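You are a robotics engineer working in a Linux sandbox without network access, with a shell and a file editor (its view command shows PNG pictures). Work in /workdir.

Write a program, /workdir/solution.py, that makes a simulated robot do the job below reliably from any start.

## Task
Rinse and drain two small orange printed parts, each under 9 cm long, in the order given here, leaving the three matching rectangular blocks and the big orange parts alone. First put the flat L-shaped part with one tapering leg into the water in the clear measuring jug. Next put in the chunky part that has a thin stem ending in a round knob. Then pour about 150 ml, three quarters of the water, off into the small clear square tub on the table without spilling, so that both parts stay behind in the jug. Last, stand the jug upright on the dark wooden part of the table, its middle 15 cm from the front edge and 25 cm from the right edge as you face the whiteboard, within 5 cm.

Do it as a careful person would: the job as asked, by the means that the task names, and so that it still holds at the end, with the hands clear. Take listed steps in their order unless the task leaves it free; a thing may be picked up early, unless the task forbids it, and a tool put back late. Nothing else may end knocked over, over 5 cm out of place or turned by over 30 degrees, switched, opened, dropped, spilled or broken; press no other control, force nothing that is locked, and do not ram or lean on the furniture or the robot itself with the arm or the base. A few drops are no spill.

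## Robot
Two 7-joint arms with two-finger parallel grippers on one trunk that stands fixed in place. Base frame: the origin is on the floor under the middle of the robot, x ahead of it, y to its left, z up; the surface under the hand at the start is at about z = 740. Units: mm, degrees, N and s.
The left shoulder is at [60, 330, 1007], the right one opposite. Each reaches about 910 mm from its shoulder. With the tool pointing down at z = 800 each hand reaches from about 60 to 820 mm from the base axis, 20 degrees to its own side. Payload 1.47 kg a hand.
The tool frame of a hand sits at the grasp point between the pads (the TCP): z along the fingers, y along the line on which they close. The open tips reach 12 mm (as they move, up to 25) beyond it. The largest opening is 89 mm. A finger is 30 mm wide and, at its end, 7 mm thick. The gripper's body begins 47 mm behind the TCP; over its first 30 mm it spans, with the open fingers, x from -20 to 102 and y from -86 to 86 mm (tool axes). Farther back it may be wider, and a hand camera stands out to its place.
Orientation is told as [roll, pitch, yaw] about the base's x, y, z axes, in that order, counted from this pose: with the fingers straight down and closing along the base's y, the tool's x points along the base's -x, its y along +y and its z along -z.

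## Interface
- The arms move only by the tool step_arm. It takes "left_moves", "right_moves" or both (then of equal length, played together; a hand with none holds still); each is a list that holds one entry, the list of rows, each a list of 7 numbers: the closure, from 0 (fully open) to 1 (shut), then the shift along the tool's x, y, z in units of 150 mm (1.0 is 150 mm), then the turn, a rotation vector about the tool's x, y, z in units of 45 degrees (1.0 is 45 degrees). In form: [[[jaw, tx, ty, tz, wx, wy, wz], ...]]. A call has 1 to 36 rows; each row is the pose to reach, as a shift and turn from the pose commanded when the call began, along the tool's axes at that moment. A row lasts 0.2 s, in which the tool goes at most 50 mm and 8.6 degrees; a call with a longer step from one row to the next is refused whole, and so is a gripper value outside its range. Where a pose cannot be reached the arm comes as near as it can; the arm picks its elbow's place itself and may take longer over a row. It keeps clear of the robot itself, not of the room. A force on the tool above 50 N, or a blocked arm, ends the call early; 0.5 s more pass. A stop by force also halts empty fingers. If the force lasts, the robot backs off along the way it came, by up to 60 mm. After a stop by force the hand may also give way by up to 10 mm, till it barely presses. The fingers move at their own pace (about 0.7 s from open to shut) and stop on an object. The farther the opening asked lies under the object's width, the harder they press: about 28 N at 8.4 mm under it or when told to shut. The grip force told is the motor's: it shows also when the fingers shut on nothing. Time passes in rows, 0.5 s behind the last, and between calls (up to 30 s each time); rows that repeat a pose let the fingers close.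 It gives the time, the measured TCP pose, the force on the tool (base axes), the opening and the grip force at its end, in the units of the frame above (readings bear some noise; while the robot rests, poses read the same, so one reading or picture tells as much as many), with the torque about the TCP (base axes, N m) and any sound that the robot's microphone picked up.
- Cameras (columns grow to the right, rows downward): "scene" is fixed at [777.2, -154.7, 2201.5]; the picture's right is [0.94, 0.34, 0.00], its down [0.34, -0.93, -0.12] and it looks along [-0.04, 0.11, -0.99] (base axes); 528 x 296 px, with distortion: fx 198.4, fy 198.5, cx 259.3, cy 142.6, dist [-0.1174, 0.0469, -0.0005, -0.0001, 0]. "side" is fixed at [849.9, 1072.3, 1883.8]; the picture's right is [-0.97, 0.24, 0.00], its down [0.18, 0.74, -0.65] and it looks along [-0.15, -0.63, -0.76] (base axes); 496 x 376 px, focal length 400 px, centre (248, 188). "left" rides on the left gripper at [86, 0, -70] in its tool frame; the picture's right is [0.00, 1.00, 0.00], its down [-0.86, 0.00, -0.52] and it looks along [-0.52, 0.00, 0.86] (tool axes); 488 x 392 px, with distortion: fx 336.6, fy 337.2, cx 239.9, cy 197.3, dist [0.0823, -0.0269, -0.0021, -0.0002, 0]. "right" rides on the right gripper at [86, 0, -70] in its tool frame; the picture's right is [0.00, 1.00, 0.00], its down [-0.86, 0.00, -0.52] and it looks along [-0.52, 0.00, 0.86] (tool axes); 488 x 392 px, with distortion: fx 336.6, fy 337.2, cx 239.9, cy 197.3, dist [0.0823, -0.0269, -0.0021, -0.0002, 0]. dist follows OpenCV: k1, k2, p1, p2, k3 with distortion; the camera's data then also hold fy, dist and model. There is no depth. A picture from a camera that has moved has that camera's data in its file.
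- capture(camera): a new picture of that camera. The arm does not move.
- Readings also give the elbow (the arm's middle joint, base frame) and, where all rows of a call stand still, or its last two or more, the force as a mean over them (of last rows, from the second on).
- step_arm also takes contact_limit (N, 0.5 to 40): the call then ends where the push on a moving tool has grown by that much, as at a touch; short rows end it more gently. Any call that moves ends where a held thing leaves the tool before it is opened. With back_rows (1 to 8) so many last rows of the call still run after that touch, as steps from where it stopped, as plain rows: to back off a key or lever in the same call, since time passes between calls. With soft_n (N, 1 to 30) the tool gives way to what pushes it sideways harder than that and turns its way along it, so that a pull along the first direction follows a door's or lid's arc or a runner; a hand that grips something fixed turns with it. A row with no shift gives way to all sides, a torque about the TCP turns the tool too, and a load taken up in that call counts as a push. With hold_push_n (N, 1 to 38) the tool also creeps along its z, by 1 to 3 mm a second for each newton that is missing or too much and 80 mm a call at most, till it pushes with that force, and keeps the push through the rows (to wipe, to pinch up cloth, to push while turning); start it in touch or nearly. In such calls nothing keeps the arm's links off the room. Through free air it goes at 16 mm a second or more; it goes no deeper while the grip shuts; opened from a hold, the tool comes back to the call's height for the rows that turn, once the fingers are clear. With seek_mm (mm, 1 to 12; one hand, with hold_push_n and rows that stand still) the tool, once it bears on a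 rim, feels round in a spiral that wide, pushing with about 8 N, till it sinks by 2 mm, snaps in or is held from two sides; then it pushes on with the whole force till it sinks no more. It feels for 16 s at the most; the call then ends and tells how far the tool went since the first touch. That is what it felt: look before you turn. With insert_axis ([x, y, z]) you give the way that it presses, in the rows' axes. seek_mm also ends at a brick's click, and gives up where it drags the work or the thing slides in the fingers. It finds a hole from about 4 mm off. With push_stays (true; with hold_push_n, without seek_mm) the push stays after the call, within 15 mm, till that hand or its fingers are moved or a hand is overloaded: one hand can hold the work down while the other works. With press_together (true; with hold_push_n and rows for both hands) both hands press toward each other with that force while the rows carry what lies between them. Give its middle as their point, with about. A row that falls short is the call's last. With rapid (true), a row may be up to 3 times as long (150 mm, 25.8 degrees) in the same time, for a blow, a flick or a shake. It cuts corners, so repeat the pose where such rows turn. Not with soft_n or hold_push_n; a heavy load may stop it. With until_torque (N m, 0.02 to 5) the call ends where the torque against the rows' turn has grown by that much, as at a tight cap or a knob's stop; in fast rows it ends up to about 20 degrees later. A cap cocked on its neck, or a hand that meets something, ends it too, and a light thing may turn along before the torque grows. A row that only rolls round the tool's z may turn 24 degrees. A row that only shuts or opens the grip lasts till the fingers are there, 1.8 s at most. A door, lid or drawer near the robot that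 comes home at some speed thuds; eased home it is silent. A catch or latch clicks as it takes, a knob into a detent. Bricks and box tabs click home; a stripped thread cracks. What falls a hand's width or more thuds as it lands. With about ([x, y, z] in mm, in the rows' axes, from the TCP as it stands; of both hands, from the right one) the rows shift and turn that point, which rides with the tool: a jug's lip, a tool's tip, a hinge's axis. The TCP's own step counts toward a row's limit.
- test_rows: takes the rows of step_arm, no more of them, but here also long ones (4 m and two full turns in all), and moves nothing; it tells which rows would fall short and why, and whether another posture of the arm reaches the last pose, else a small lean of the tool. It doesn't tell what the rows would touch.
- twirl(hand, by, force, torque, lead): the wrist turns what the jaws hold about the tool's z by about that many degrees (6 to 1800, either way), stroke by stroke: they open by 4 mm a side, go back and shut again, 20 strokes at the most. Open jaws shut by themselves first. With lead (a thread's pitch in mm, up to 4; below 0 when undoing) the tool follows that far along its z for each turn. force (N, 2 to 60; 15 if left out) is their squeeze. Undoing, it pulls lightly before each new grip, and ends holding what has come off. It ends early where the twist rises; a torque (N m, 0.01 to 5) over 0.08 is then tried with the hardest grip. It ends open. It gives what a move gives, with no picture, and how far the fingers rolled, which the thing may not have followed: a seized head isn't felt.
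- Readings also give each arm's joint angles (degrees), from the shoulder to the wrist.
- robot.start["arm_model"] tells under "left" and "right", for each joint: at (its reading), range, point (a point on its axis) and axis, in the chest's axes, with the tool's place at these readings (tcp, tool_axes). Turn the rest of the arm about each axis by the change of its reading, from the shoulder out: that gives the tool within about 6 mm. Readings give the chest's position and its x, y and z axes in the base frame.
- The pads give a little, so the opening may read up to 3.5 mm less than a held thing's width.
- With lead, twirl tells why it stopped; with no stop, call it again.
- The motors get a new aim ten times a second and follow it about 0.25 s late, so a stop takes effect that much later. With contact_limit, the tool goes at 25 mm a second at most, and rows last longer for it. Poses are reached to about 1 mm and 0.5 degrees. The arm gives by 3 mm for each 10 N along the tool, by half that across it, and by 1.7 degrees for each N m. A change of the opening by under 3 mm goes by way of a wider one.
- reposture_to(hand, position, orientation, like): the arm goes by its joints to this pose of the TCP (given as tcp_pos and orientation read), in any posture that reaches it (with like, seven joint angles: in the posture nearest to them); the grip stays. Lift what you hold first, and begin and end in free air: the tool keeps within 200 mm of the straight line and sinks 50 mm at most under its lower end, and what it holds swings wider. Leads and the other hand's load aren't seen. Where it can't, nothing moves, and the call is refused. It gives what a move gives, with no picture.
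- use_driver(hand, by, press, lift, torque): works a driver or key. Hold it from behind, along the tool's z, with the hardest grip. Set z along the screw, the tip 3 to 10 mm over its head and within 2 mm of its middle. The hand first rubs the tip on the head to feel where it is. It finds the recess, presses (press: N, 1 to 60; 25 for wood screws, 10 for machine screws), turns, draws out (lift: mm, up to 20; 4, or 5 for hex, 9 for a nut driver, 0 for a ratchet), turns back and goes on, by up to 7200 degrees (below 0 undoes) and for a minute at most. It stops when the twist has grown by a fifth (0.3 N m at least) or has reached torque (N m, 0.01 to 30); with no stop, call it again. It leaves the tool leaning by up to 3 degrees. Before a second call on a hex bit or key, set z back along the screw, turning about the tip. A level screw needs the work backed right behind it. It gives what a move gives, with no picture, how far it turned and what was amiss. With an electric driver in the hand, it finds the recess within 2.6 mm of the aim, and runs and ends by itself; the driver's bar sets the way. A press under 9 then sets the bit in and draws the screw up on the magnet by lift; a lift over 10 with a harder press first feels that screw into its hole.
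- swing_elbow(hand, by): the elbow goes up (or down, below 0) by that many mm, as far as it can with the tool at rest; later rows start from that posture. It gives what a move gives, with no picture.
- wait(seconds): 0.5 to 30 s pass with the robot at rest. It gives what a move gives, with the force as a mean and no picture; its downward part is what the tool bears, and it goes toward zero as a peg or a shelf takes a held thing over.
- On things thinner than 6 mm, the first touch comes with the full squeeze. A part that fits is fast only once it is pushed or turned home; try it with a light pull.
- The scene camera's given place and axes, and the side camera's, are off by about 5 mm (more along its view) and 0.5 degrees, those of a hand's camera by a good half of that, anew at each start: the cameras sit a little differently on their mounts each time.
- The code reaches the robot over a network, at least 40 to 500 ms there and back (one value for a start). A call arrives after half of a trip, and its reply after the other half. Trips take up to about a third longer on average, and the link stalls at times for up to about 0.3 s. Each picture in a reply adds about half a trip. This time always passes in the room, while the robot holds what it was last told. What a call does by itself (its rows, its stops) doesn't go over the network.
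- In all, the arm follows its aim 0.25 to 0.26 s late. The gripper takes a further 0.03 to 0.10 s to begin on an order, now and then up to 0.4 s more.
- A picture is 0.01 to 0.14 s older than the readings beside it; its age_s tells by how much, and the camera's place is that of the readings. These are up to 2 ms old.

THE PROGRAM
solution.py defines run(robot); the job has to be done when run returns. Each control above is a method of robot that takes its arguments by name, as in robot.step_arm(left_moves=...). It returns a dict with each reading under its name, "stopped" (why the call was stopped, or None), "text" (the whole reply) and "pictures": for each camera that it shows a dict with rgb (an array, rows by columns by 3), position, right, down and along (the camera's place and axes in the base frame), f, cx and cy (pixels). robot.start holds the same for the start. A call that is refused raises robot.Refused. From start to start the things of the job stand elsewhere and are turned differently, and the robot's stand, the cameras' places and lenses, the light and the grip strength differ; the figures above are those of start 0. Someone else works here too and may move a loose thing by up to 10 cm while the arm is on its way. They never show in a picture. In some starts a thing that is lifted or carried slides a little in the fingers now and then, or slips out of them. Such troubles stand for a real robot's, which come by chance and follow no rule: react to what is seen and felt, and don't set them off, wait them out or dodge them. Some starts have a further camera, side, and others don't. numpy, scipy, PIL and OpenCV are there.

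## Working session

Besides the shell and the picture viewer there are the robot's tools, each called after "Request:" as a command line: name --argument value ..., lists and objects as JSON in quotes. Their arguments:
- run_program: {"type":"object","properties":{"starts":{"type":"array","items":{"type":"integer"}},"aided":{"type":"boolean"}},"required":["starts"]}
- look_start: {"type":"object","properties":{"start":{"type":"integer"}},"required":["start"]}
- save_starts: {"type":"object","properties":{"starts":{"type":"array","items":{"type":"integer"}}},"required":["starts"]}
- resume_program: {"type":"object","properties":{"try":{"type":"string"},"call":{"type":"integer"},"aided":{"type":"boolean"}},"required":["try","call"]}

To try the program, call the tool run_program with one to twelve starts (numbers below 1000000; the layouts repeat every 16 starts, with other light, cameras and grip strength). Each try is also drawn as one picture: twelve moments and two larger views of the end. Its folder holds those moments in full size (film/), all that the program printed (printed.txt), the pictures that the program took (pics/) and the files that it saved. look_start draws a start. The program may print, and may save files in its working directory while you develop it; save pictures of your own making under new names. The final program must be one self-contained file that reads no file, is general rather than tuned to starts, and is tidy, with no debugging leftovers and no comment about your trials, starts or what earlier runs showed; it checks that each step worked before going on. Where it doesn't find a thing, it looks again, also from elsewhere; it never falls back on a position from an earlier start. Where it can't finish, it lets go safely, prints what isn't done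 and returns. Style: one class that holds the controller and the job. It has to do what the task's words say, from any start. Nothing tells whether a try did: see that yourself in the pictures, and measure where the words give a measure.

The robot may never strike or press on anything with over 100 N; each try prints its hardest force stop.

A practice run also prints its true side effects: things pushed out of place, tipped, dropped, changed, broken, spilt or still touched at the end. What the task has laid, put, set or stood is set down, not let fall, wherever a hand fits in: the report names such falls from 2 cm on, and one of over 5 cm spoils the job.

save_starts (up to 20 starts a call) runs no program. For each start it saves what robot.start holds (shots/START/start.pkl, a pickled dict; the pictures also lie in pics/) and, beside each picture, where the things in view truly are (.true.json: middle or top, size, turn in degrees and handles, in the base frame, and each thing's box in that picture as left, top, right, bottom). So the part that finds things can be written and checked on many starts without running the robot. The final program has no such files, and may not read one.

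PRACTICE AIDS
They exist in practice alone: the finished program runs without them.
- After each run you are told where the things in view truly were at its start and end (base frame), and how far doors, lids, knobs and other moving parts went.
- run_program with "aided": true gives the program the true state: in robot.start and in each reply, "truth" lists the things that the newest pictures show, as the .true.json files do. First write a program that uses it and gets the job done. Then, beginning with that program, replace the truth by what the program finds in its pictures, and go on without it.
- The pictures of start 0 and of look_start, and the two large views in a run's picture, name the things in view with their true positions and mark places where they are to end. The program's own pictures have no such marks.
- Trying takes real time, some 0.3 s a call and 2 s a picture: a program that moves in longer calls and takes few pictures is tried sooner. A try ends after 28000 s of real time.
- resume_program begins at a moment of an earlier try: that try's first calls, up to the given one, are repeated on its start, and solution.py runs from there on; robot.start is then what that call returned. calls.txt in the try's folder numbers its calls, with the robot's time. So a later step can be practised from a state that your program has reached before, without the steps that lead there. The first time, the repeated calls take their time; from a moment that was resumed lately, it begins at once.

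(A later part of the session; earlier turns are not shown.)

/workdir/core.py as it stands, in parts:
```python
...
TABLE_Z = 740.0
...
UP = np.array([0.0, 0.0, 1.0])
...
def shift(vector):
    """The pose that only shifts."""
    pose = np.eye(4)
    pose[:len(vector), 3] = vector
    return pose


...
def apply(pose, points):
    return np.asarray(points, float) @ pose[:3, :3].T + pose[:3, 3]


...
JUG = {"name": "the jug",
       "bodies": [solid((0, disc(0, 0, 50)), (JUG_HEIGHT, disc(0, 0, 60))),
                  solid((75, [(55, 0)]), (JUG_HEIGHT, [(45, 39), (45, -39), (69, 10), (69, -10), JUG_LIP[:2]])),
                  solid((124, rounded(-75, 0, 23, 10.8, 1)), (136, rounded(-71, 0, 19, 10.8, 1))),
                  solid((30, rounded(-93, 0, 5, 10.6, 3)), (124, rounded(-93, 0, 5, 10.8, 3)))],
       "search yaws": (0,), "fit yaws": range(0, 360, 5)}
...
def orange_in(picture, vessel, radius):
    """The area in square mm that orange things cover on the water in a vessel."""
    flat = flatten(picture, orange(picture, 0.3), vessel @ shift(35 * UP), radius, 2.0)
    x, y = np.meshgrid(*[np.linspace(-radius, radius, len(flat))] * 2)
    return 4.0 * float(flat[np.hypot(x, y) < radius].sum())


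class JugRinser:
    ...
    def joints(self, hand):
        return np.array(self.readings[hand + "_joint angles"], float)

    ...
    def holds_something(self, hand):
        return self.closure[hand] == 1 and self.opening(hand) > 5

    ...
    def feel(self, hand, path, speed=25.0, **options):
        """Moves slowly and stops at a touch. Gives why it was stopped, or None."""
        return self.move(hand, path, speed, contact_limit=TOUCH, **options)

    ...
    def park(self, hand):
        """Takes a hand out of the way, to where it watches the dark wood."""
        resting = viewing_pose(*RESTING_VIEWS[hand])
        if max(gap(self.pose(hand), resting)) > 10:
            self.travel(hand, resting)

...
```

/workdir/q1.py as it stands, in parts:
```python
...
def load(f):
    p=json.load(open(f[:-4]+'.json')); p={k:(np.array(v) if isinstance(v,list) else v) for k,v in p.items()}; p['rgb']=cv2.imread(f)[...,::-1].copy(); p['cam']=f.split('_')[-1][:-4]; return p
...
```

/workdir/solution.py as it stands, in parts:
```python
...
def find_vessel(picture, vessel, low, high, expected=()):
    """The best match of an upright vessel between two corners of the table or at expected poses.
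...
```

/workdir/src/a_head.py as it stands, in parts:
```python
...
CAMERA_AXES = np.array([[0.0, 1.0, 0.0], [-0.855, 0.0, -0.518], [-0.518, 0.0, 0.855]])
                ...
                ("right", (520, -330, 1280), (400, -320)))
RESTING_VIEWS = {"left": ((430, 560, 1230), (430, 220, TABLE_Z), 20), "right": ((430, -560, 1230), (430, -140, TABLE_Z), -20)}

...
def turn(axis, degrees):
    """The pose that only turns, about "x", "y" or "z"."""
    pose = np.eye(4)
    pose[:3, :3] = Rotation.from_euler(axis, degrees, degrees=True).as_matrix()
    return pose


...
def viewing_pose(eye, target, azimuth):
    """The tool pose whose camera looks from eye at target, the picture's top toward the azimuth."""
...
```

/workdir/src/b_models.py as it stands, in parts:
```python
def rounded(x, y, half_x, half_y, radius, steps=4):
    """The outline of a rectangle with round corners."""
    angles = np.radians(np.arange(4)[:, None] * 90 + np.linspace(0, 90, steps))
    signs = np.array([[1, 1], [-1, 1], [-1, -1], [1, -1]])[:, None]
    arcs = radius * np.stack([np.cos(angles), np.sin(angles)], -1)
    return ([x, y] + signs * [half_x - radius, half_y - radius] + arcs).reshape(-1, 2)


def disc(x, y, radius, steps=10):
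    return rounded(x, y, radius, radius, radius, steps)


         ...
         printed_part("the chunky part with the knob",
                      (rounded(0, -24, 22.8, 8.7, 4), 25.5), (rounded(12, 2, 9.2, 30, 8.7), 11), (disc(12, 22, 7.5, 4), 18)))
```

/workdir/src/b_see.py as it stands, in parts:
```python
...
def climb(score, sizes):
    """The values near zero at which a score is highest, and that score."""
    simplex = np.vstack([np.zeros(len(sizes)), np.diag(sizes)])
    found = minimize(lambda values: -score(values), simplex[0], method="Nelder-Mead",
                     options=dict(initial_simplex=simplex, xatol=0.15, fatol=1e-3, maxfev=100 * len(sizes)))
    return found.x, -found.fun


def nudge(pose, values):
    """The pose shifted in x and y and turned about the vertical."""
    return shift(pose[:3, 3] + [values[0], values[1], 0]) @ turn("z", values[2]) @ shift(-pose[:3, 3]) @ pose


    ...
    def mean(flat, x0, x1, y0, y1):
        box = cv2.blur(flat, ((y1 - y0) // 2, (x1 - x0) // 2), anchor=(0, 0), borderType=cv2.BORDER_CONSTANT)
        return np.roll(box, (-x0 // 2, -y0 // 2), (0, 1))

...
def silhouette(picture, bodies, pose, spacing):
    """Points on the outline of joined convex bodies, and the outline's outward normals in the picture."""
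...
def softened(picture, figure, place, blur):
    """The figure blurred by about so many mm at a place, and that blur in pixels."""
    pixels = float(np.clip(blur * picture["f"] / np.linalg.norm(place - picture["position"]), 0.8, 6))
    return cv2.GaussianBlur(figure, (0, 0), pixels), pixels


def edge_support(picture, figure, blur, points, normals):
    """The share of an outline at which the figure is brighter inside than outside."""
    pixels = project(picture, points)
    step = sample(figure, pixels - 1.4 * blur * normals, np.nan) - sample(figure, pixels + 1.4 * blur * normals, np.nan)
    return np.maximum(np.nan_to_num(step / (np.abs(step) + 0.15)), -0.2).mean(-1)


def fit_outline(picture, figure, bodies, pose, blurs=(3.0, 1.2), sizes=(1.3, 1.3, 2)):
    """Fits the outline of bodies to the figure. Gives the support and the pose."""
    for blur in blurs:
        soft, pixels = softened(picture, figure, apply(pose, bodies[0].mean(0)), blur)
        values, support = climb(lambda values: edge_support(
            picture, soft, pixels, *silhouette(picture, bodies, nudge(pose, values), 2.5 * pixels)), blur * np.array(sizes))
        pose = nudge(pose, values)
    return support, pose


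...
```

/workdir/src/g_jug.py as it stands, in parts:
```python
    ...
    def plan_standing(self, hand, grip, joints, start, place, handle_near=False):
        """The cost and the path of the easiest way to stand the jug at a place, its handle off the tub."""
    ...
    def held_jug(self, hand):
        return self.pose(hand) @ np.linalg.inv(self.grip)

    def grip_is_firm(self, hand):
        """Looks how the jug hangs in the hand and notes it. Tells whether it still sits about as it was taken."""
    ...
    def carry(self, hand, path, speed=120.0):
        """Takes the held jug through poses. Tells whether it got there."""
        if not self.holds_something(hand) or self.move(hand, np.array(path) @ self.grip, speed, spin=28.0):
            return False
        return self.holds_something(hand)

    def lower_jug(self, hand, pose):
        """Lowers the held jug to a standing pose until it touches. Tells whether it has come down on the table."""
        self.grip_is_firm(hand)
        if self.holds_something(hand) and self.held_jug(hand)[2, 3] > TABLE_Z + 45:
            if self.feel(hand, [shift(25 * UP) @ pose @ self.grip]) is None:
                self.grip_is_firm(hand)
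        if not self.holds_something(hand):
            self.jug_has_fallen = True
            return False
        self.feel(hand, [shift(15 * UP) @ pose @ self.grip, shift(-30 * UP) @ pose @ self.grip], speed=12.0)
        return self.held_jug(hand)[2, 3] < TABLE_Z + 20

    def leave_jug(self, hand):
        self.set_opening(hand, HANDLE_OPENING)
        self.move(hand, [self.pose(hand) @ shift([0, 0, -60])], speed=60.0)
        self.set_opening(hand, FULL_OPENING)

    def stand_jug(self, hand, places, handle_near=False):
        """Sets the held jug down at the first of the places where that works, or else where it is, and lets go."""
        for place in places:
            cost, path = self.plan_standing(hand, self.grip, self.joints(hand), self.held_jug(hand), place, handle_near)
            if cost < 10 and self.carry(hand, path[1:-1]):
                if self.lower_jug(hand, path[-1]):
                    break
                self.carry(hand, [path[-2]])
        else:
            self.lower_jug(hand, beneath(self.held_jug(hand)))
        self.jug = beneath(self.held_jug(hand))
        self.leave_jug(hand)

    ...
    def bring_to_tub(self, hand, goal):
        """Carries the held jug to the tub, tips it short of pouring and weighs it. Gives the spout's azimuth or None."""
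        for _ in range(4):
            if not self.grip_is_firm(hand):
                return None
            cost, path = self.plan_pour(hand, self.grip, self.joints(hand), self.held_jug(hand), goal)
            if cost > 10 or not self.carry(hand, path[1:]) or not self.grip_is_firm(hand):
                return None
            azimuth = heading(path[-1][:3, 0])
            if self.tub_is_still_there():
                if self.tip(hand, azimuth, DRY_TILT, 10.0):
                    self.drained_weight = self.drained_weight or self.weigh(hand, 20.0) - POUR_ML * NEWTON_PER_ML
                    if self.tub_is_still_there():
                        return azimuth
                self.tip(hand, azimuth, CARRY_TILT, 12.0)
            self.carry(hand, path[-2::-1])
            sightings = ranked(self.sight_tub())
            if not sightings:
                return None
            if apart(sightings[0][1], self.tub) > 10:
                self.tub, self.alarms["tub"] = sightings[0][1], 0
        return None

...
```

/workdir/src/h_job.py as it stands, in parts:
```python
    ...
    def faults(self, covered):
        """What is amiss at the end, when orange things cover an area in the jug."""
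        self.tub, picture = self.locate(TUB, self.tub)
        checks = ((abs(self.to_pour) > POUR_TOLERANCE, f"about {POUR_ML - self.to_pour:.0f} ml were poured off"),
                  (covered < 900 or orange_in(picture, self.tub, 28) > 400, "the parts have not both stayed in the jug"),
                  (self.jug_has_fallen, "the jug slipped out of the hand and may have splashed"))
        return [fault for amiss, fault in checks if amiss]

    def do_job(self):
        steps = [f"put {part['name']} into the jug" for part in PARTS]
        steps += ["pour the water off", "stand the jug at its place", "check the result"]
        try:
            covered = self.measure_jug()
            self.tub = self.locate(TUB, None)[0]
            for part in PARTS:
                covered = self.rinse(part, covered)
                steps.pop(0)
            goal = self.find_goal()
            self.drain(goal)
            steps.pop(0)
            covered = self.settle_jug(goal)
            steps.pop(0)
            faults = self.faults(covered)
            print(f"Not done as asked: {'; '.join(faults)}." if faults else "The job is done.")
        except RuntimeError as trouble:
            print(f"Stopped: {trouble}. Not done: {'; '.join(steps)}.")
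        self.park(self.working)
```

```bash
cd /workdir && cat src/d_moves.py src/e_look.py src/f_parts.py src/y_run.py src/z_dev.py ex8.py build.sh
```

```text
    # ------------------------------------------------------------------ moving

    def rows(self, hand, poses):
        """The rows of step_arm that lead through poses."""
        back = np.linalg.inv(self.pose(hand))
        steps = [back @ pose for pose in poses]
        return [[self.closure[hand], *(step[:3, 3] / 150).tolist(),
                 *(Rotation.from_matrix(step[:3, :3]).as_rotvec(degrees=True) / 45).tolist()] for step in steps]

    def step(self, hand, poses, **options):
        """One call of step_arm. Gives why it was stopped or refused, or None."""
        try:
            self.readings = self.robot.step_arm(**{hand + "_moves": [self.rows(hand, poses)]}, **options)
        except self.robot.Refused as refusal:
            return f"refused: {refusal}"
        return self.readings["stopped"]

    def move(self, hand, path, speed=220.0, spin=38.0, **options):
        """Goes through the poses of path, easing in and out. Gives why it was stopped, or None."""
        path = [self.pose(hand), *path]
        gaps = np.array([gap(a, b) for a, b in zip(path, path[1:])])
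        times = np.r_[0, np.cumsum((gaps / [speed, spin]).max(1) + 1e-6)]
        calls = int(max(times[-1] / 6.4, gaps[:, 1].sum() / 170)) + 1
        count = int(np.ceil(times[-1] / calls / 0.2)) + 3
        pace = np.minimum(4, np.minimum(np.arange(1, count + 1), np.arange(count, 0, -1)))
        for call in range(calls):
            moments = (call + np.cumsum(pace) / pace.sum()) * times[-1] / calls
            places = np.minimum(np.interp(moments, times, np.arange(len(path))), len(path) - 1 - 1e-9)
            poses = [blend(path[int(at)], path[int(at) + 1], at % 1) for at in places]
            stopped = self.step(hand, poses, **options)
            distance, angle = gap(self.pose(hand), poses[-1])
            if stopped or distance > 12 or angle > 4:
                return stopped or "the arm fell short"
        return None

    def feel(self, hand, path, speed=25.0, **options):
        """Moves slowly and stops at a touch. Gives why it was stopped, or None."""
        return self.move(hand, path, speed, contact_limit=TOUCH, **options)

    def set_opening(self, hand, width):
        self.closure[hand] = float(np.clip(1 - width / FULL_OPENING, 0, 1))
        self.step(hand, [self.pose(hand)])
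        return self.opening(hand)

    def raised(self, hand, pose):
        """The pose lifted to travel height and drawn in as far as the arm's reach needs it."""
        if pose[2, 3] >= TRAVEL_Z:
            return pose
        outward = self.from_shoulder(hand, pose)
        return shift([*(unit(outward) * min(0, 610 - np.linalg.norm(outward))), TRAVEL_Z - pose[2, 3]]) @ pose

    def travel(self, hand, pose, joints=None):
        """Crosses the table to a pose, at travel height and into an easy posture. Tells whether it got there."""
        if self.pose(hand)[2, 3] < TRAVEL_Z - 15 and self.move(hand, [self.raised(hand, self.pose(hand))]):
            return False
        if joints is None:
            options, strains = (a[0] for a in self.postures(hand, [pose]))
            joints = options[np.argmin(strains + np.abs(options - self.joints(hand)).max(1) / 800)]
        high = self.raised(hand, pose)
        like, strain = self.solve(hand, high, joints[None], 10)
        if strain[0] > 5:
            return False
        line = [blend(self.pose(hand), high, share) for share in np.linspace(0, 1, 9)[1:]]
        end, strain = self.track(hand, self.joints(hand)[None], np.array([line]))
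        if strain[0] > 0.9 or np.abs(end - like).max() > 20:
            if not self.reposture(hand, high, like[0]) and strain[0] > 5:
                return False
        if max(gap(self.pose(hand), high)) > 2 and self.move(hand, [high]):
            return False
        return pose is high or self.feel(hand, [pose]) is None

    def reposture(self, hand, pose, joints):
        """Goes to a pose by the joints. Tells whether the robot took the call."""
        angles = Rotation.from_matrix(pose[:3, :3] @ ZERO_ORIENTATION).as_euler("xyz", degrees=True)
        try:
            self.readings = self.robot.reposture_to(hand=hand, position=pose[:3, 3].tolist(),
                                                    orientation=angles.tolist(), like=joints.tolist())
        except self.robot.Refused:
            return False
        return True

    def park(self, hand):
        """Takes a hand out of the way, to where it watches the dark wood."""
        resting = viewing_pose(*RESTING_VIEWS[hand])
        if max(gap(self.pose(hand), resting)) > 10:
            self.travel(hand, resting)

    def go(self, hand, pose, joints=None):
        """Parks the other hand and travels. Tells whether it got there."""
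        self.park(self.other(hand))
        self.working = hand
        return self.travel(hand, pose, joints)

    # ------------------------------------------------------------------ looking

    def look(self, camera):
        return self.robot.capture(camera=camera)["pictures"][camera]

    def views(self, views):
        """A picture from each of the views that can be reached."""
        for hand, eye, target in views:
            if self.go(hand, viewing_pose(eye, (*target, TABLE_Z), 0)):
                yield self.look(hand)

    def look_down(self, pose):
        """A picture from above of the table round a pose."""
        target = np.array([*pose[:2, 3], TABLE_Z + 60])
        options = [(abs(ahead - 40) / 400, [viewing_pose(target + turn("z", azimuth)[:3, 0] * ahead + 340 * UP, target, azimuth)])
                   for azimuth in range(-90, 91, 30) for ahead in (40, -40, -140, -260)]
        choice = self.easiest(options)
        if choice:
            hand, joints, (_, path) = choice
            self.go(hand, path[0], joints)
        return self.look(self.working)

    def locate(self, vessel, near):
        """Measures a vessel from above, searching the wood if it is not near a pose. Gives its pose and the picture."""
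        spotted = (find_vessel(picture, vessel, *WOOD_AREA) for picture in self.views(WOOD_VIEWS))
        for support, pose in itertools.chain([] if near is None else [(1.0, near)], spotted):
            for _ in range(3):
                if support < 0.42:
                    break
                aim, picture = pose, self.look_down(pose)
                support, pose = find_vessel(picture, vessel, *around(aim, 150))
                if support > 0.42 and apart(pose, aim) < 45:
                    return pose, picture
        raise RuntimeError(f"{vessel['name']} is not to be seen standing on the table")

    def measure_jug(self):
        """Measures the jug anew. Gives the orange area in it."""
        last, (self.jug, picture) = self.jug, self.locate(JUG, self.jug)
        if last is not None and apart(last, self.jug) > 12:
            self.alarms["jug"] = 0
        return orange_in(picture, self.jug, 56)

    def watch_tub(self, hand):
        """Notes the cameras that stand still and see the tub while a hand pours, and by how much each is off."""
        self.park(self.other(hand))
        self.watchers = {}
        for camera in sorted(set(self.robot.start["pictures"]) - {hand}):
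            support, pose = find_vessel(self.look(camera), TUB, *around(self.tub, 50))
            if support > 0.42 and apart(pose, self.tub) < 30:
                self.watchers[camera] = pose[:3, 3] - self.tub[:3, 3]

    def sight_tub(self):
        """The matches of the tub in the cameras that watch it."""
        for camera, error in self.watchers.items():
            support, pose = find_vessel(self.look(camera), TUB, *around(self.tub, 130), [shift(error) @ self.tub])
            if support > 0.55:
                yield support, shift(-error) @ pose

    def heed(self, name, in_place):
        """Tells whether to go on after a check. A check that has twice raised a false alarm is overruled."""
        self.alarms[name] += not in_place
        return in_place or self.alarms[name] > 2

    def jug_is_still_there(self, hand):
        sightings = (find_vessel(self.look(camera), JUG, *around(self.jug, 130), [self.jug])
                     for camera in (hand, self.other(hand)))
        return self.heed("jug", any(support > 0.18 and apart(pose, self.jug) < 14 for support, pose in sightings))

    def tub_is_still_there(self):
        return self.heed("tub", any(apart(pose, self.tub) < 10 for _, pose in self.sight_tub()))

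    def find_goal(self):
        """The place for the jug, from the table's front right corner as seen in two views."""
        for picture in self.views(CORNER_VIEWS):
            contrast, corner = find_corner(picture)
            if contrast > 0.15 and np.all(corner[:2, 3] < self.jug[:2, 3] - [50, 0]):
                place = corner[:2, 3]
                for second in self.views([("right", (*(place + [200, 40]), 1260), place + [80, 30])]):
                    contrast, again = find_corner(second)
                    if contrast > 0.15 and apart(corner, again) < 25:
                        return (apply(corner, GOAL_FROM_CORNER) + apply(again, GOAL_FROM_CORNER))[:2] / 2
        raise RuntimeError("the table's front right corner is not to be seen")

    # ------------------------------------------------------------------ the parts

    def find(self, part, near, doubted):
        """Looks for a part round a pose, then all over the table, lying on its base and then on any side.

        A match counts for less where it was doubted before. Gives the picture, the likeness and the pose.
        """
        count = len(BENCH_VIEWS + WOOD_VIEWS)
        nearby = [] if near is None else [(self.look_down(near), part["rests"], around(near, 200))]
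        all_over = ((picture, rests, TABLE_AREA) for rests in (part["rests"][:1], part["rests"])
                    for picture in self.views(itertools.islice(self.table_views, count)))
        for picture, rests, area in itertools.chain(nearby, all_over):
            matches = ranked((likeness - 0.03 * sum(apart(pose, doubt) < 25 for doubt in doubted), pose)
                             for likeness, pose in find_part(picture, part, rests, *area) if apart(pose, self.jug) > 55)
            if matches and matches[0][0] > LIKENESS:
                return picture, *matches[0]
        raise RuntimeError(f"{part['name']} is not to be seen on the table")

    def plan_pinch(self, picture, part, pose, failed):
        """The easiest pinch of a part that keeps off its neighbours, with a hand that also reaches into the jug."""
        rest = rest_of(part, pose)
        key = part["name"], rest.tobytes()
        if key not in self.known_pinches:
            self.known_pinches[key] = pinches(apply(rest, part["skin"]))
        clutter = clutter_round(picture, part, pose)
        options = []
        for cost, grasp, width, opening in self.known_pinches[key]:
            grasp = pose @ np.linalg.inv(rest) @ grasp
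            path = [grasp @ shift([0, 0, -100]), grasp]
            room = [(self.clearance(apply(tool, HAND_BALLS[:, :3])) - HAND_BALLS[:, 3]).min() for tool in path]
            soles = apply(grasp, [(x, side * (opening / 2 + y), 18) for x in range(-16, 17, 4)
                                  for y in range(-6, 13, 3) for side in (1, -1)])
            cost += 3 * sample(clutter, project(picture, soles)).mean() + max(0, 25 - min(room)) / 25
            cost += 0.5 * sum(max(gap(grasp, tried)) < 15 for tried in failed)
            if room[0] > 5 and room[1] > -12:
                options.append((cost, path, width, opening))
        ways_in = self.ways_into_jug(np.zeros((1, 3)))
        return self.easiest(options, [hand for hand in HANDS if self.easiest(ways_in, [hand])])

    def pinch(self, hand, grasp, width, opening):
        """Comes down round a part and grips it. Tells whether it is in the hand."""
        self.set_opening(hand, opening)
        self.feel(hand, [shift(50 * UP) @ grasp, grasp])
        if gap(self.pose(hand), grasp)[0] < 6 and abs(self.set_opening(hand, 0) - width) < 6:
            return True
        self.release(hand, opening)
        return False

    def release(self, hand, opening=None):
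        """Opens the fingers a little, draws them straight up and opens them fully. Gives the pose where they opened."""
        pose = self.pose(hand)
        self.set_opening(hand, opening or self.opening(hand) + 14)
        if pose[2, 3] < RELEASE_Z + 80:
            self.move(hand, [shift(100 * UP) @ pose], speed=100.0)
        self.set_opening(hand, FULL_OPENING)
        return pose

    def pick(self, part, near):
        """Finds a part and grips it. Gives the hand and the part's corners in the tool frame."""
        doubted, failed, sighting = [], [], None
        for _ in range(12):
            picture, from_afar, near = sighting or self.find(part, near, doubted)
            sighting, choice = None, self.plan_pinch(picture, part, near, failed)
            if choice is None:
                doubted.append(near)
                continue
            hand, joints, (_, (before, grasp), width, opening) = choice
            if self.go(hand, before, joints):
                picture = self.look(hand)
                close_up, seen = (find_part(picture, part, [rest_of(part, near)], *around(near, 130)) or [(0, near)])[0]
                if max(gap(seen, near)) > 15 and close_up > LIKENESS:
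                    sighting = picture, close_up, seen
                    continue
                if max(gap(seen, near)) > 15 or (from_afar + close_up) / 2 < LIKENESS + 0.01:
                    doubted.append(near)
                elif self.pinch(hand, seen @ np.linalg.inv(near) @ grasp, width, opening):
                    return hand, apply(np.linalg.inv(self.pose(hand)) @ seen, np.concatenate(part["bodies"]))
            failed.append(grasp)
        raise RuntimeError(f"{part['name']} could not be gripped")

    def ways_into_jug(self, corners):
        """Options to lower a held part into the middle of the jug, as deep as the hand fits."""
        outline = np.vstack([corners, [(x, y, -20) for x in (-15, 15) for y in (-38, 38)]])
        options = []
        for azimuth, lean in itertools.product(range(0, 360, 30), (0, 15, 30, 40)):
            tool = tool_pose([0, 0, RELEASE_Z + lean / 4], azimuth, lean)
            middle, radius = cv2.minEnclosingCircle(apply(tool, outline)[:, :2].astype(np.float32))
            tool = shift(self.jug[:2, 3] - middle) @ tool
            options.append((lean / 60 + max(0, radius - 45) / 15, [shift(115 * UP) @ tool, tool]))
        return options

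    def lower_into_jug(self, hand, corners):
        """Carries a held part over the jug and down into it. Tells whether it is inside."""
        choice = self.easiest(self.ways_into_jug(corners), [hand])
        if choice is None:
            return False
        _, joints, (_, (over, inside)) = choice
        if not (self.go(hand, over, joints) and self.holds_something(hand) and self.jug_is_still_there(hand)):
            return False
        if self.feel(hand, [inside], speed=20.0) and self.holds_something(hand):
            self.move(hand, [shift(5 * UP) @ self.pose(hand)])
        return self.pose(hand)[2, 3] < inside[2, 3] + 15 and self.jug_is_still_there(hand)

    def put_in_jug(self, hand, corners):
        """Lets go of a held part in the jug, or puts it back if that fails. Gives the pose at which it left the hand."""
        origin = self.pose(hand)
        self.move(hand, [shift(60 * UP) @ origin], speed=100.0)
        inside = self.holds_something(hand) and self.lower_into_jug(hand, corners)
        if self.holds_something(hand) and not inside:
            self.go(hand, shift(50 * UP) @ origin)
            self.feel(hand, [origin])
        return self.release(hand)

    def rinse(self, part, covered):
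        """Puts a part into the jug, in which orange things cover an area. Gives the area that they cover then."""
        last = None
        for _ in range(7):
            last = self.put_in_jug(*self.pick(part, last))
            area = self.measure_jug()
            if area > covered + 400 or (area > 500 and apart(last, self.jug) < 35):
                return area
        raise RuntimeError(f"{part['name']} did not get into the jug")


def run(robot):
    JugRinser(robot).do_job()


import pickle, time as _time, sys as _sys, traceback as _tb
np.set_printoptions(precision=0, suppress=True, linewidth=170)
def _p(p): return '(%.0f %.0f %.0f)'%(*p[:2,3],heading(p[:3,1])-90 if heading(p[:3,1])>-90 else heading(p[:3,1])+270)
_find_grip=find_grip; _last=[0]
def find_grip(*a):
    r=_find_grip(*a); _last[0]=r[0]; return r
class Dev(JugRinser):
    """Logs and records only."""
    def __init__(s, robot):
        super().__init__(robot); s.shots=[]; s.known={}; s.lines=[]; s.t0=_time.time(); s.note(robot.start)
    def log(s,*a,loud=False):
        line='%.0f/%.0f '%(s.readings['time'],_time.time()-s.t0)+' '.join(str(x) for x in a); s.lines.append(line); open('log.txt','a').write(line+'\n')
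        if loud: print(line)
    def note(s, rep):
        for t in rep.get('truth') or []:
            if t['name'] not in('measuring jug','empty parts tub','printed gripper finger','printed pivot arm'): continue
            o=s.known.get(t['name'])
            if o and np.linalg.norm(np.subtract(o['centre'],t['centre']))>8 and s.closure['left']<1 and s.closure['right']<1: s.log('TRUTH',t['name'],o['centre'],o.get('yaw'),'->',t['centre'],t.get('yaw'),t.get('tilt'))
            s.known[t['name']]=t
    def look(s, cam, tag=None):
        rep=s.robot.capture(camera=cam); s.note(rep); pic=dict(rep['pictures'][cam])
        pic.update(tag=tag or _sys._getframe(1).f_code.co_name, cam=cam, truth=rep.get('truth'), jug=s.jug, tub=s.tub, readings={k:v for k,v in s.readings.items() if k not in('pictures','truth','text','arm_model')})
        s.shots.append(pic); s.log('look',len(s.shots)-1,cam,pic['tag']); return pic
    def dump(s): pickle.dump(s.shots, open('shots.pkl','wb'))
    def step(s, hand, poses, **o):
        w=s.opening(hand); r=super().step(hand,poses,**o); s.note(s.readings); t=s.readings['text']
        snd=[l for l in t.split('\n') if 'sound' in l or 'hear' in l]
        if r or snd: s.log('STOP',hand,s.pose(hand)[:3,3],s.readings[hand+'_force'],'w',w,s.opening(hand),(r or '')[:110],snd)
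        elif len(poses)>1 and s.closure[hand]==1 and abs(w-s.opening(hand))>0.8: s.log('WIDTH',w,s.opening(hand))
        return r
    def move(s, hand, path, *a, **o):
        r=super().move(hand,path,*a,**o)
        if r=='the arm fell short': s.log('SHORT',hand,path[-1][:3,3],s.pose(hand)[:3,3],s.joints(hand),loud=True)
        return r
    def reposture(s,hand,pose,joints):
        r=super().reposture(hand,pose,joints); s.log('reposture',hand,r,s.joints(hand),s.readings['stopped'] or ''); return r
    def locate(s,v,near):
        r=super().locate(v,near); s.log('locate',v['name'],_p(r[0]),'area %.0f'%orange_in(r[1],r[0],56 if v is JUG else 28)); return r
    def find(s,part,near,doubted):
        r=super().find(part,near,doubted); s.log('find',part['name'],_p(r[2]),'z %.0f like %.2f'%(r[2][2,3],r[1]),loud=near is not None); return r
    def plan_pinch(s,*a):
        r=super().plan_pinch(*a); s.log('pinch plan',r and (r[0],'%.2f'%r[2][0],r[2][1][1][:3,3],'az %.0f lean %.0f w %.0f'%(heading(r[2][1][1][:3,0]),np.degrees(np.arccos(min(1,-r[2][1][1][2,2]))),r[2][2]))); return r
    def pinch(s,hand,*a):
        r=super().pinch(hand,*a); s.log('pinched',r,s.opening(hand),loud=not r); return r
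    def release(s,hand,*a):
        s.log('release',s.pose(hand)[:3,3],s.opening(hand),s.readings[hand+'_force'],loud=s.opening(hand)<5 and not a); return super().release(hand,*a)
    def tub_is_still_there(s):
        r=super().tub_is_still_there(); s.log('tub there',r,loud=not r); return r
    def watch_tub(s,hand):
        super().watch_tub(hand); s.log('watchers',s.watchers)
    def jug_is_still_there(s,hand):
        r=super().jug_is_still_there(hand); s.log('still there',r,loud=not r); return r
    def find_goal(s):
        r=super().find_goal(); s.log('goal',r); return r
    def plan_hold(s,f):
        t=_time.time(); r=super().plan_hold(f); s.log('hold',r and (r[0],r[1][:3,3],r[2]),'%.0fs'%(_time.time()-t),loud=r is None); return r
    def take_jug(s,*a):
        r=super().take_jug(*a); s.log('take',r,s.opening(a[0]),loud=not r); s.dump(); return r
    def weigh(s,hand,sec):
        w=s.w=super().weigh(hand,sec); s.log('weigh',sec,'%.2f'%w,'tool',s.pose(hand)[:3,3],s.opening(hand),s.readings[hand+'_moment']); return w
    def grip_is_firm(s,hand):
        n=len(s.shots); r=super().grip_is_firm(hand)
        if len(s.shots)==n: s.log('grip: nothing held',loud=True); return r
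        t=[t for t in (s.shots[-1]['truth'] or []) if t['name']=='measuring jug']; s.shots[-1]['grip']=s.grip; s.shots[-1]['tag']='check_grip'
        s.log('grip',r,'(%.0f %.0f %.0f) slide %.0f support %.2f tilt %.1f'%(s.grip[0,3],s.grip[2,3],np.degrees(np.arctan2(s.grip[0,2],-s.grip[2,2])),slide(s.grip,s.first_grip[0]),_last[0],np.degrees(np.arccos(min(1,s.held_jug(hand)[2,2])))),'true',t and t[0].get('tilt'),loud=not r); return r
    def lower_jug(s,hand,pose):
        r=super().lower_jug(hand,pose); s.log('lowered',r,s.held_jug(hand)[:3,3],loud=not r); return r
    def tip(s,hand,az,b,rate):
        r=super().tip(hand,az,b,rate); s.log('tip az %.0f -> %.1f'%(az,b),r,s.joints(hand)); return r
    def pour(s,*a):
        r=super().pour(*a); s.log('poured',r,'%.0f ml'%(150-s.to_pour),loud=True); s.dump(); return r
class Dev2(Dev):
    def leave_jug(s,hand):
        s.look(hand,'leave'); t=[t for t in (s.shots[-1]['truth'] or []) if t['name']=='measuring jug']; s.log('leave',t and (t[0]['centre'],t[0].get('tilt'))); super().leave_jug(hand)
    def tip(s,hand,az,b,rate):
        if b==CARRY_TILT: s.look(s.other(hand),'poured'); s.look(hand,'poured')
        return super().tip(hand,az,b,rate)
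def run(robot):
    c=Dev2(robot)
    try: c.do_job()
    except Exception as e: c.log(_tb.format_exc()); print('CRASH',repr(e))
    c.dump()
#!/bin/bash
# build.sh [extra.py] : with extra a dev build, without it the final file
cd /workdir
cat src/a_head.py src/b_cam.py src/b_models.py src/b_see.py > core.py; printf '\n\n' >> core.py
cat src/c_motion.py src/d_moves.py src/e_look.py src/f_parts.py src/g_jug.py src/h_job.py >> core.py
if [ -n "$1" ]; then cat core.py src/z_dev.py $1 > solution.py; else cat core.py src/y_run.py > solution.py; fi
python3 -m py_compile solution.py && wc -l solution.py
```

```bash
cd /workdir && cp -r src src_v3 && python3 - <<'EOF'
import re
p='src/g_jug.py'; s=open(p).read()
old=s[s.index('    def lower_jug(self, hand, pose):'):s.index('    def leave_jug(self, hand):')]
new='''    def lower_jug(self, hand, pose):
        """Rights the held jug over a standing pose and lowers it to a touch. Tells whether it is on the table."""
        for height, speed in ((30, 25.0), (15, 25.0), (-30, 12.0), (-30, 12.0)):
            self.grip_is_firm(hand)
            if self.holds_something(hand):
                self.feel(hand, [shift(height * UP) @ pose @ self.grip], speed)
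            if not self.holds_something(hand):
                self.jug_has_fallen = True
                return False
            if height < 0 and apply(self.held_jug(hand), JUG["bodies"][0])[:, 2].min() < TABLE_Z + 18:
                return True
        return False

'''
s=s.replace(old,new)
old=s[s.index('        for place in places:\n            cost, path = self.plan_standing'):s.index('                if self.lower_jug(hand, path[-1]):')]
new='''        for most, place in itertools.product((3.3, 10), places):
            cost, path = self.plan_standing(hand, self.grip, self.joints(hand), self.held_jug(hand), place, handle_near)
            if cost < most and self.carry(hand, path[1:-1]):
'''
s=s.replace(old,new)
open(p,'w').write(s)
p='src/h_job.py'; s=open(p).read()
s=s.replace('''                  (covered < 900 or orange_in(picture, self.tub, 28) > 400, "the parts have not both stayed in the jug"),
                  (self.jug_has_fallen, "the jug slipped out of the hand and may have splashed"))
''','''                  (covered < 900 or orange_in(picture, self.tub, 28) > 400, "the parts are not both in the jug"))
''')
s=s.replace('''        self.park(self.working)
''','''        if self.jug_has_fallen:
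            print("The jug slipped out of the hand on the way and may have splashed.")
        self.park(self.working)
''')
open(p,'w').write(s)
EOF
./build.sh && awk 'length>120{print FILENAME": "FNR": "length}' src/[a-h]*.py; cat runs/024_start33/printed.txt | tail -20; ls runs/024_start33
```

```text
1209 solution.py
src/a_head.py: 44: 126
src/a_head.py: 137: 122
src/b_models.py: 95: 125
src/b_see.py: 99: 124
src/e_look.py: 16: 130
src/f_parts.py: 106: 121
src/g_jug.py: 146: 121
342/586 take False 88.7
390/701 grip: nothing held
390/701 lowered False [441. -10. 860.]
396/712 take False 89.0
451/895 grip False (-74 149 11) slide 32 support 0.84 tilt 37.2 true 37
451/895 poured False 0 ml
458/947 grip False (-73 151 10) slide 32 support 0.73 tilt 34.3 true 35
473/1052 lowered False [442. -43. 768.]
478/1110 grip False (-77 145 30) slide 77 support 0.80 tilt 55.1 true 55
490/1198 SHORT left [ 359. -237.  910.] [ 363. -226.  924.] [ 68.  66.   2.  22. -18. 109. -46.]
492/1213 SHORT left [ 359. -237.  855.] [ 361. -226.  920.] [ 68.  65.   0.  23. -17. 109. -46.]
492/1213 lowered False [ 384. -169.  768.]
495/1238 grip False (-76 147 29) slide 77 support 0.69 tilt 33.4 true 34
507/1310 SHORT left [ 359. -234.  912.] [ 366. -221.  932.] [ 67.  64.   2.  23. -19. 110. -46.]
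508/1317 SHORT left [ 359. -234.  857.] [ 363. -221.  927.] [ 69.  64.  -3.  24. -16. 109. -47.]
508/1317 lowered False [ 387. -161.  774.]
511/1339 SHORT left [ 355. -243.  982.] [ 362. -220.  929.] [ 69.  65.  -3.  22. -15. 110. -47.]
677/1924 poured True 147 ml
693/1977 grip False (-72 132 15) slide 25 support 0.80 tilt 3.8 true 5
Not done as asked: the jug slipped out of the hand and may have splashed.
calls.txt
film
film.png
log.txt
pics
printed.txt
shots.pkl
solution.py
```

```bash
cd /workdir && python3 - <<'EOF'
def rep(p,a,b):
    s=open(p).read(); assert s.count(a)==1,(p,a,s.count(a)); open(p,'w').write(s.replace(a,b))
rep('src/a_head.py','''RESTING_VIEWS = {"left": ((430, 560, 1230), (430, 220, TABLE_Z), 20), "right": ((430, -560, 1230), (430, -140, TABLE_Z), -20)}''',
'''# Where an idle hand's camera waits, what it looks at, and the azimuth of its picture's top.
RESTING_VIEWS = {"left": ((430, 560, 1230), (430, 220, TABLE_Z), 20),
                 "right": ((430, -560, 1230), (430, -140, TABLE_Z), -20)}''')
rep('src/a_head.py','''    pose = np.eye(4)
    pose[:3, :3] = Rotation.from_matrix(np.column_stack([right, np.cross(along, right), along]) @ CAMERA_AXES).as_matrix()
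''','''    axes = np.column_stack([right, np.cross(along, right), along])
    pose = np.eye(4)
    pose[:3, :3] = Rotation.from_matrix(axes @ CAMERA_AXES).as_matrix()
''')
rep('src/b_models.py','''                      (rounded(0, -24, 22.8, 8.7, 4), 25.5), (rounded(12, 2, 9.2, 30, 8.7), 11), (disc(12, 22, 7.5, 4), 18)))''',
'''                      (rounded(0, -24, 22.8, 8.7, 4), 25.5),
                      (rounded(12, 2, 9.2, 30, 8.7), 11),
                      (disc(12, 22, 7.5, 4), 18)))''')
rep('src/b_see.py','''    for blur in blurs:
        soft, pixels = softened(picture, figure, apply(pose, bodies[0].mean(0)), blur)
        values, support = climb(lambda values: edge_support(
            picture, soft, pixels, *silhouette(picture, bodies, nudge(pose, values), 2.5 * pixels)), blur * np.array(sizes))
        pose = nudge(pose, values)
    return support, pose
''','''    def support(values):
        return edge_support(picture, soft, pixels, *silhouette(picture, bodies, nudge(pose, values), 2.5 * pixels))

    for blur in blurs:
        soft, pixels = softened(picture, figure, apply(pose, bodies[0].mean(0)), blur)
        values, best = climb(support, blur * np.array(sizes))
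        pose = nudge(pose, values)
    return best, pose
''')
rep('src/e_look.py','''        options = [(abs(ahead - 40) / 400, [viewing_pose(target + turn("z", azimuth)[:3, 0] * ahead + 340 * UP, target, azimuth)])
                   for azimuth in range(-90, 91, 30) for ahead in (40, -40, -140, -260)]
''','''        options = []
        for azimuth, ahead in itertools.product(range(-90, 91, 30), (40, -40, -140, -260)):
            eye = target + apply(turn("z", azimuth), [ahead, 0, 340])
            options.append((abs(ahead - 40) / 400, [viewing_pose(eye, target, azimuth)]))
''')
rep('src/f_parts.py','''"""Lets go of a held part in the jug, or puts it back if that fails. Gives the pose at which it left the hand."""''',
'''"""Lets go of a held part in the jug, or puts it back if that fails. Gives the pose where it left the hand."""''')
rep('src/g_jug.py','''"""Carries the held jug to the tub, tips it short of pouring and weighs it. Gives the spout's azimuth or None."""''',
'''"""Carries the jug to the tub, tips it short of pouring and weighs it. Gives the spout's azimuth or None."""''')
EOF
./build.sh && awk 'length>120{print FILENAME": "FNR": "length}' solution.py
python3 - <<'EOF'
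# blank-line and unused-name checks
import ast,re
src=open('/workdir/solution.py').read(); L=src.split('\n'); t=ast.parse(src)
for n in t.body:
    if isinstance(n,(ast.FunctionDef,ast.ClassDef)):
        i=n.lineno-1
        if not(L[i-1]=='' and L[i-2]=='' and L[i-3]!=''): print('blank before',n.name,i+1)
        j=n.end_lineno
        if j+2<len(L) and not(L[j]=='' and L[j+1]==''): print('blank after',n.name)
for m in re.finditer(r'\n\n\n\n',src): print('triple blank',src[:m.start()].count('\n'))
cls=[n for n in t.body if isinstance(n,ast.ClassDef)][0]
for n in cls.body[1:]:
    i=(n.decorator_list[0].lineno if n.decorator_list else n.lineno)-1
    if L[i-1]!='' or L[i-2]=='': print('method blank',n.name,i+1)
names=[n.name for n in ast.walk(t) if isinstance(n,ast.FunctionDef)]+[x.id for n in t.body if isinstance(n,ast.Assign) for x in n.targets]+re.findall(r'self\.(\w+) =',src)
for n in set(names):
    if len(re.findall(r'\b'+n+r'\b',src))<2: print('unused',n)
for f in ast.walk(t):
    if isinstance(f,ast.FunctionDef):
        st={x.id for x in ast.walk(f) if isinstance(x,ast.Name) and isinstance(x.ctx,ast.Store)}|{a.arg for a in f.args.args}
        ld={x.id for x in ast.walk(f) if isinstance(x,ast.Name) and isinstance(x.ctx,ast.Load)}
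        if st-ld-{'_'}: print('unused local',f.name,st-ld-{'_'})
EOF
```

```text
1218 solution.py
unused __init__
unused run
```

```bash
cd /workdir && timeout 500 python3 mock.py 0 2 2>&1 | tail -8; python3 - <<'EOF'
import pickle,glob,sys,time
sys.path.insert(0,'/workdir')
import solution as S, numpy as np
sh=pickle.load(open('/workdir/runs/024_start33/shots.pkl','rb'))
p=[s for s in sh if s['tag']=='look_down'][0]
t=time.time(); r=S.find_vessel(p,S.JUG,*S.WOOD_AREA); print(r[0],r[1][:3,3],time.time()-t)
EOF
```

```text
  247 poured True 147 ml
  end 277 s, cpu 30, worst 0.36 [ 0. -0.]
== 1 (335 -17 62) (445 264 -153) (702 450 -173) (848 -23 81)
The job is done.
  132 hold ('left', array([-72.,   0., 125.]), array([ 49.,  12.,  20., 107., -17.,  72., -43.])) 4s
  166 tip az 82 -> 50.0 True [   9.  -13.   -0.  134.   39.   64. -109.]
  249 poured True 147 ml
  end 282 s, cpu 19, worst 0.43 [ 0. -0.]
0.6880261301994324 [434.10374644  -9.67346172 740.        ] 1.766287088394165
```

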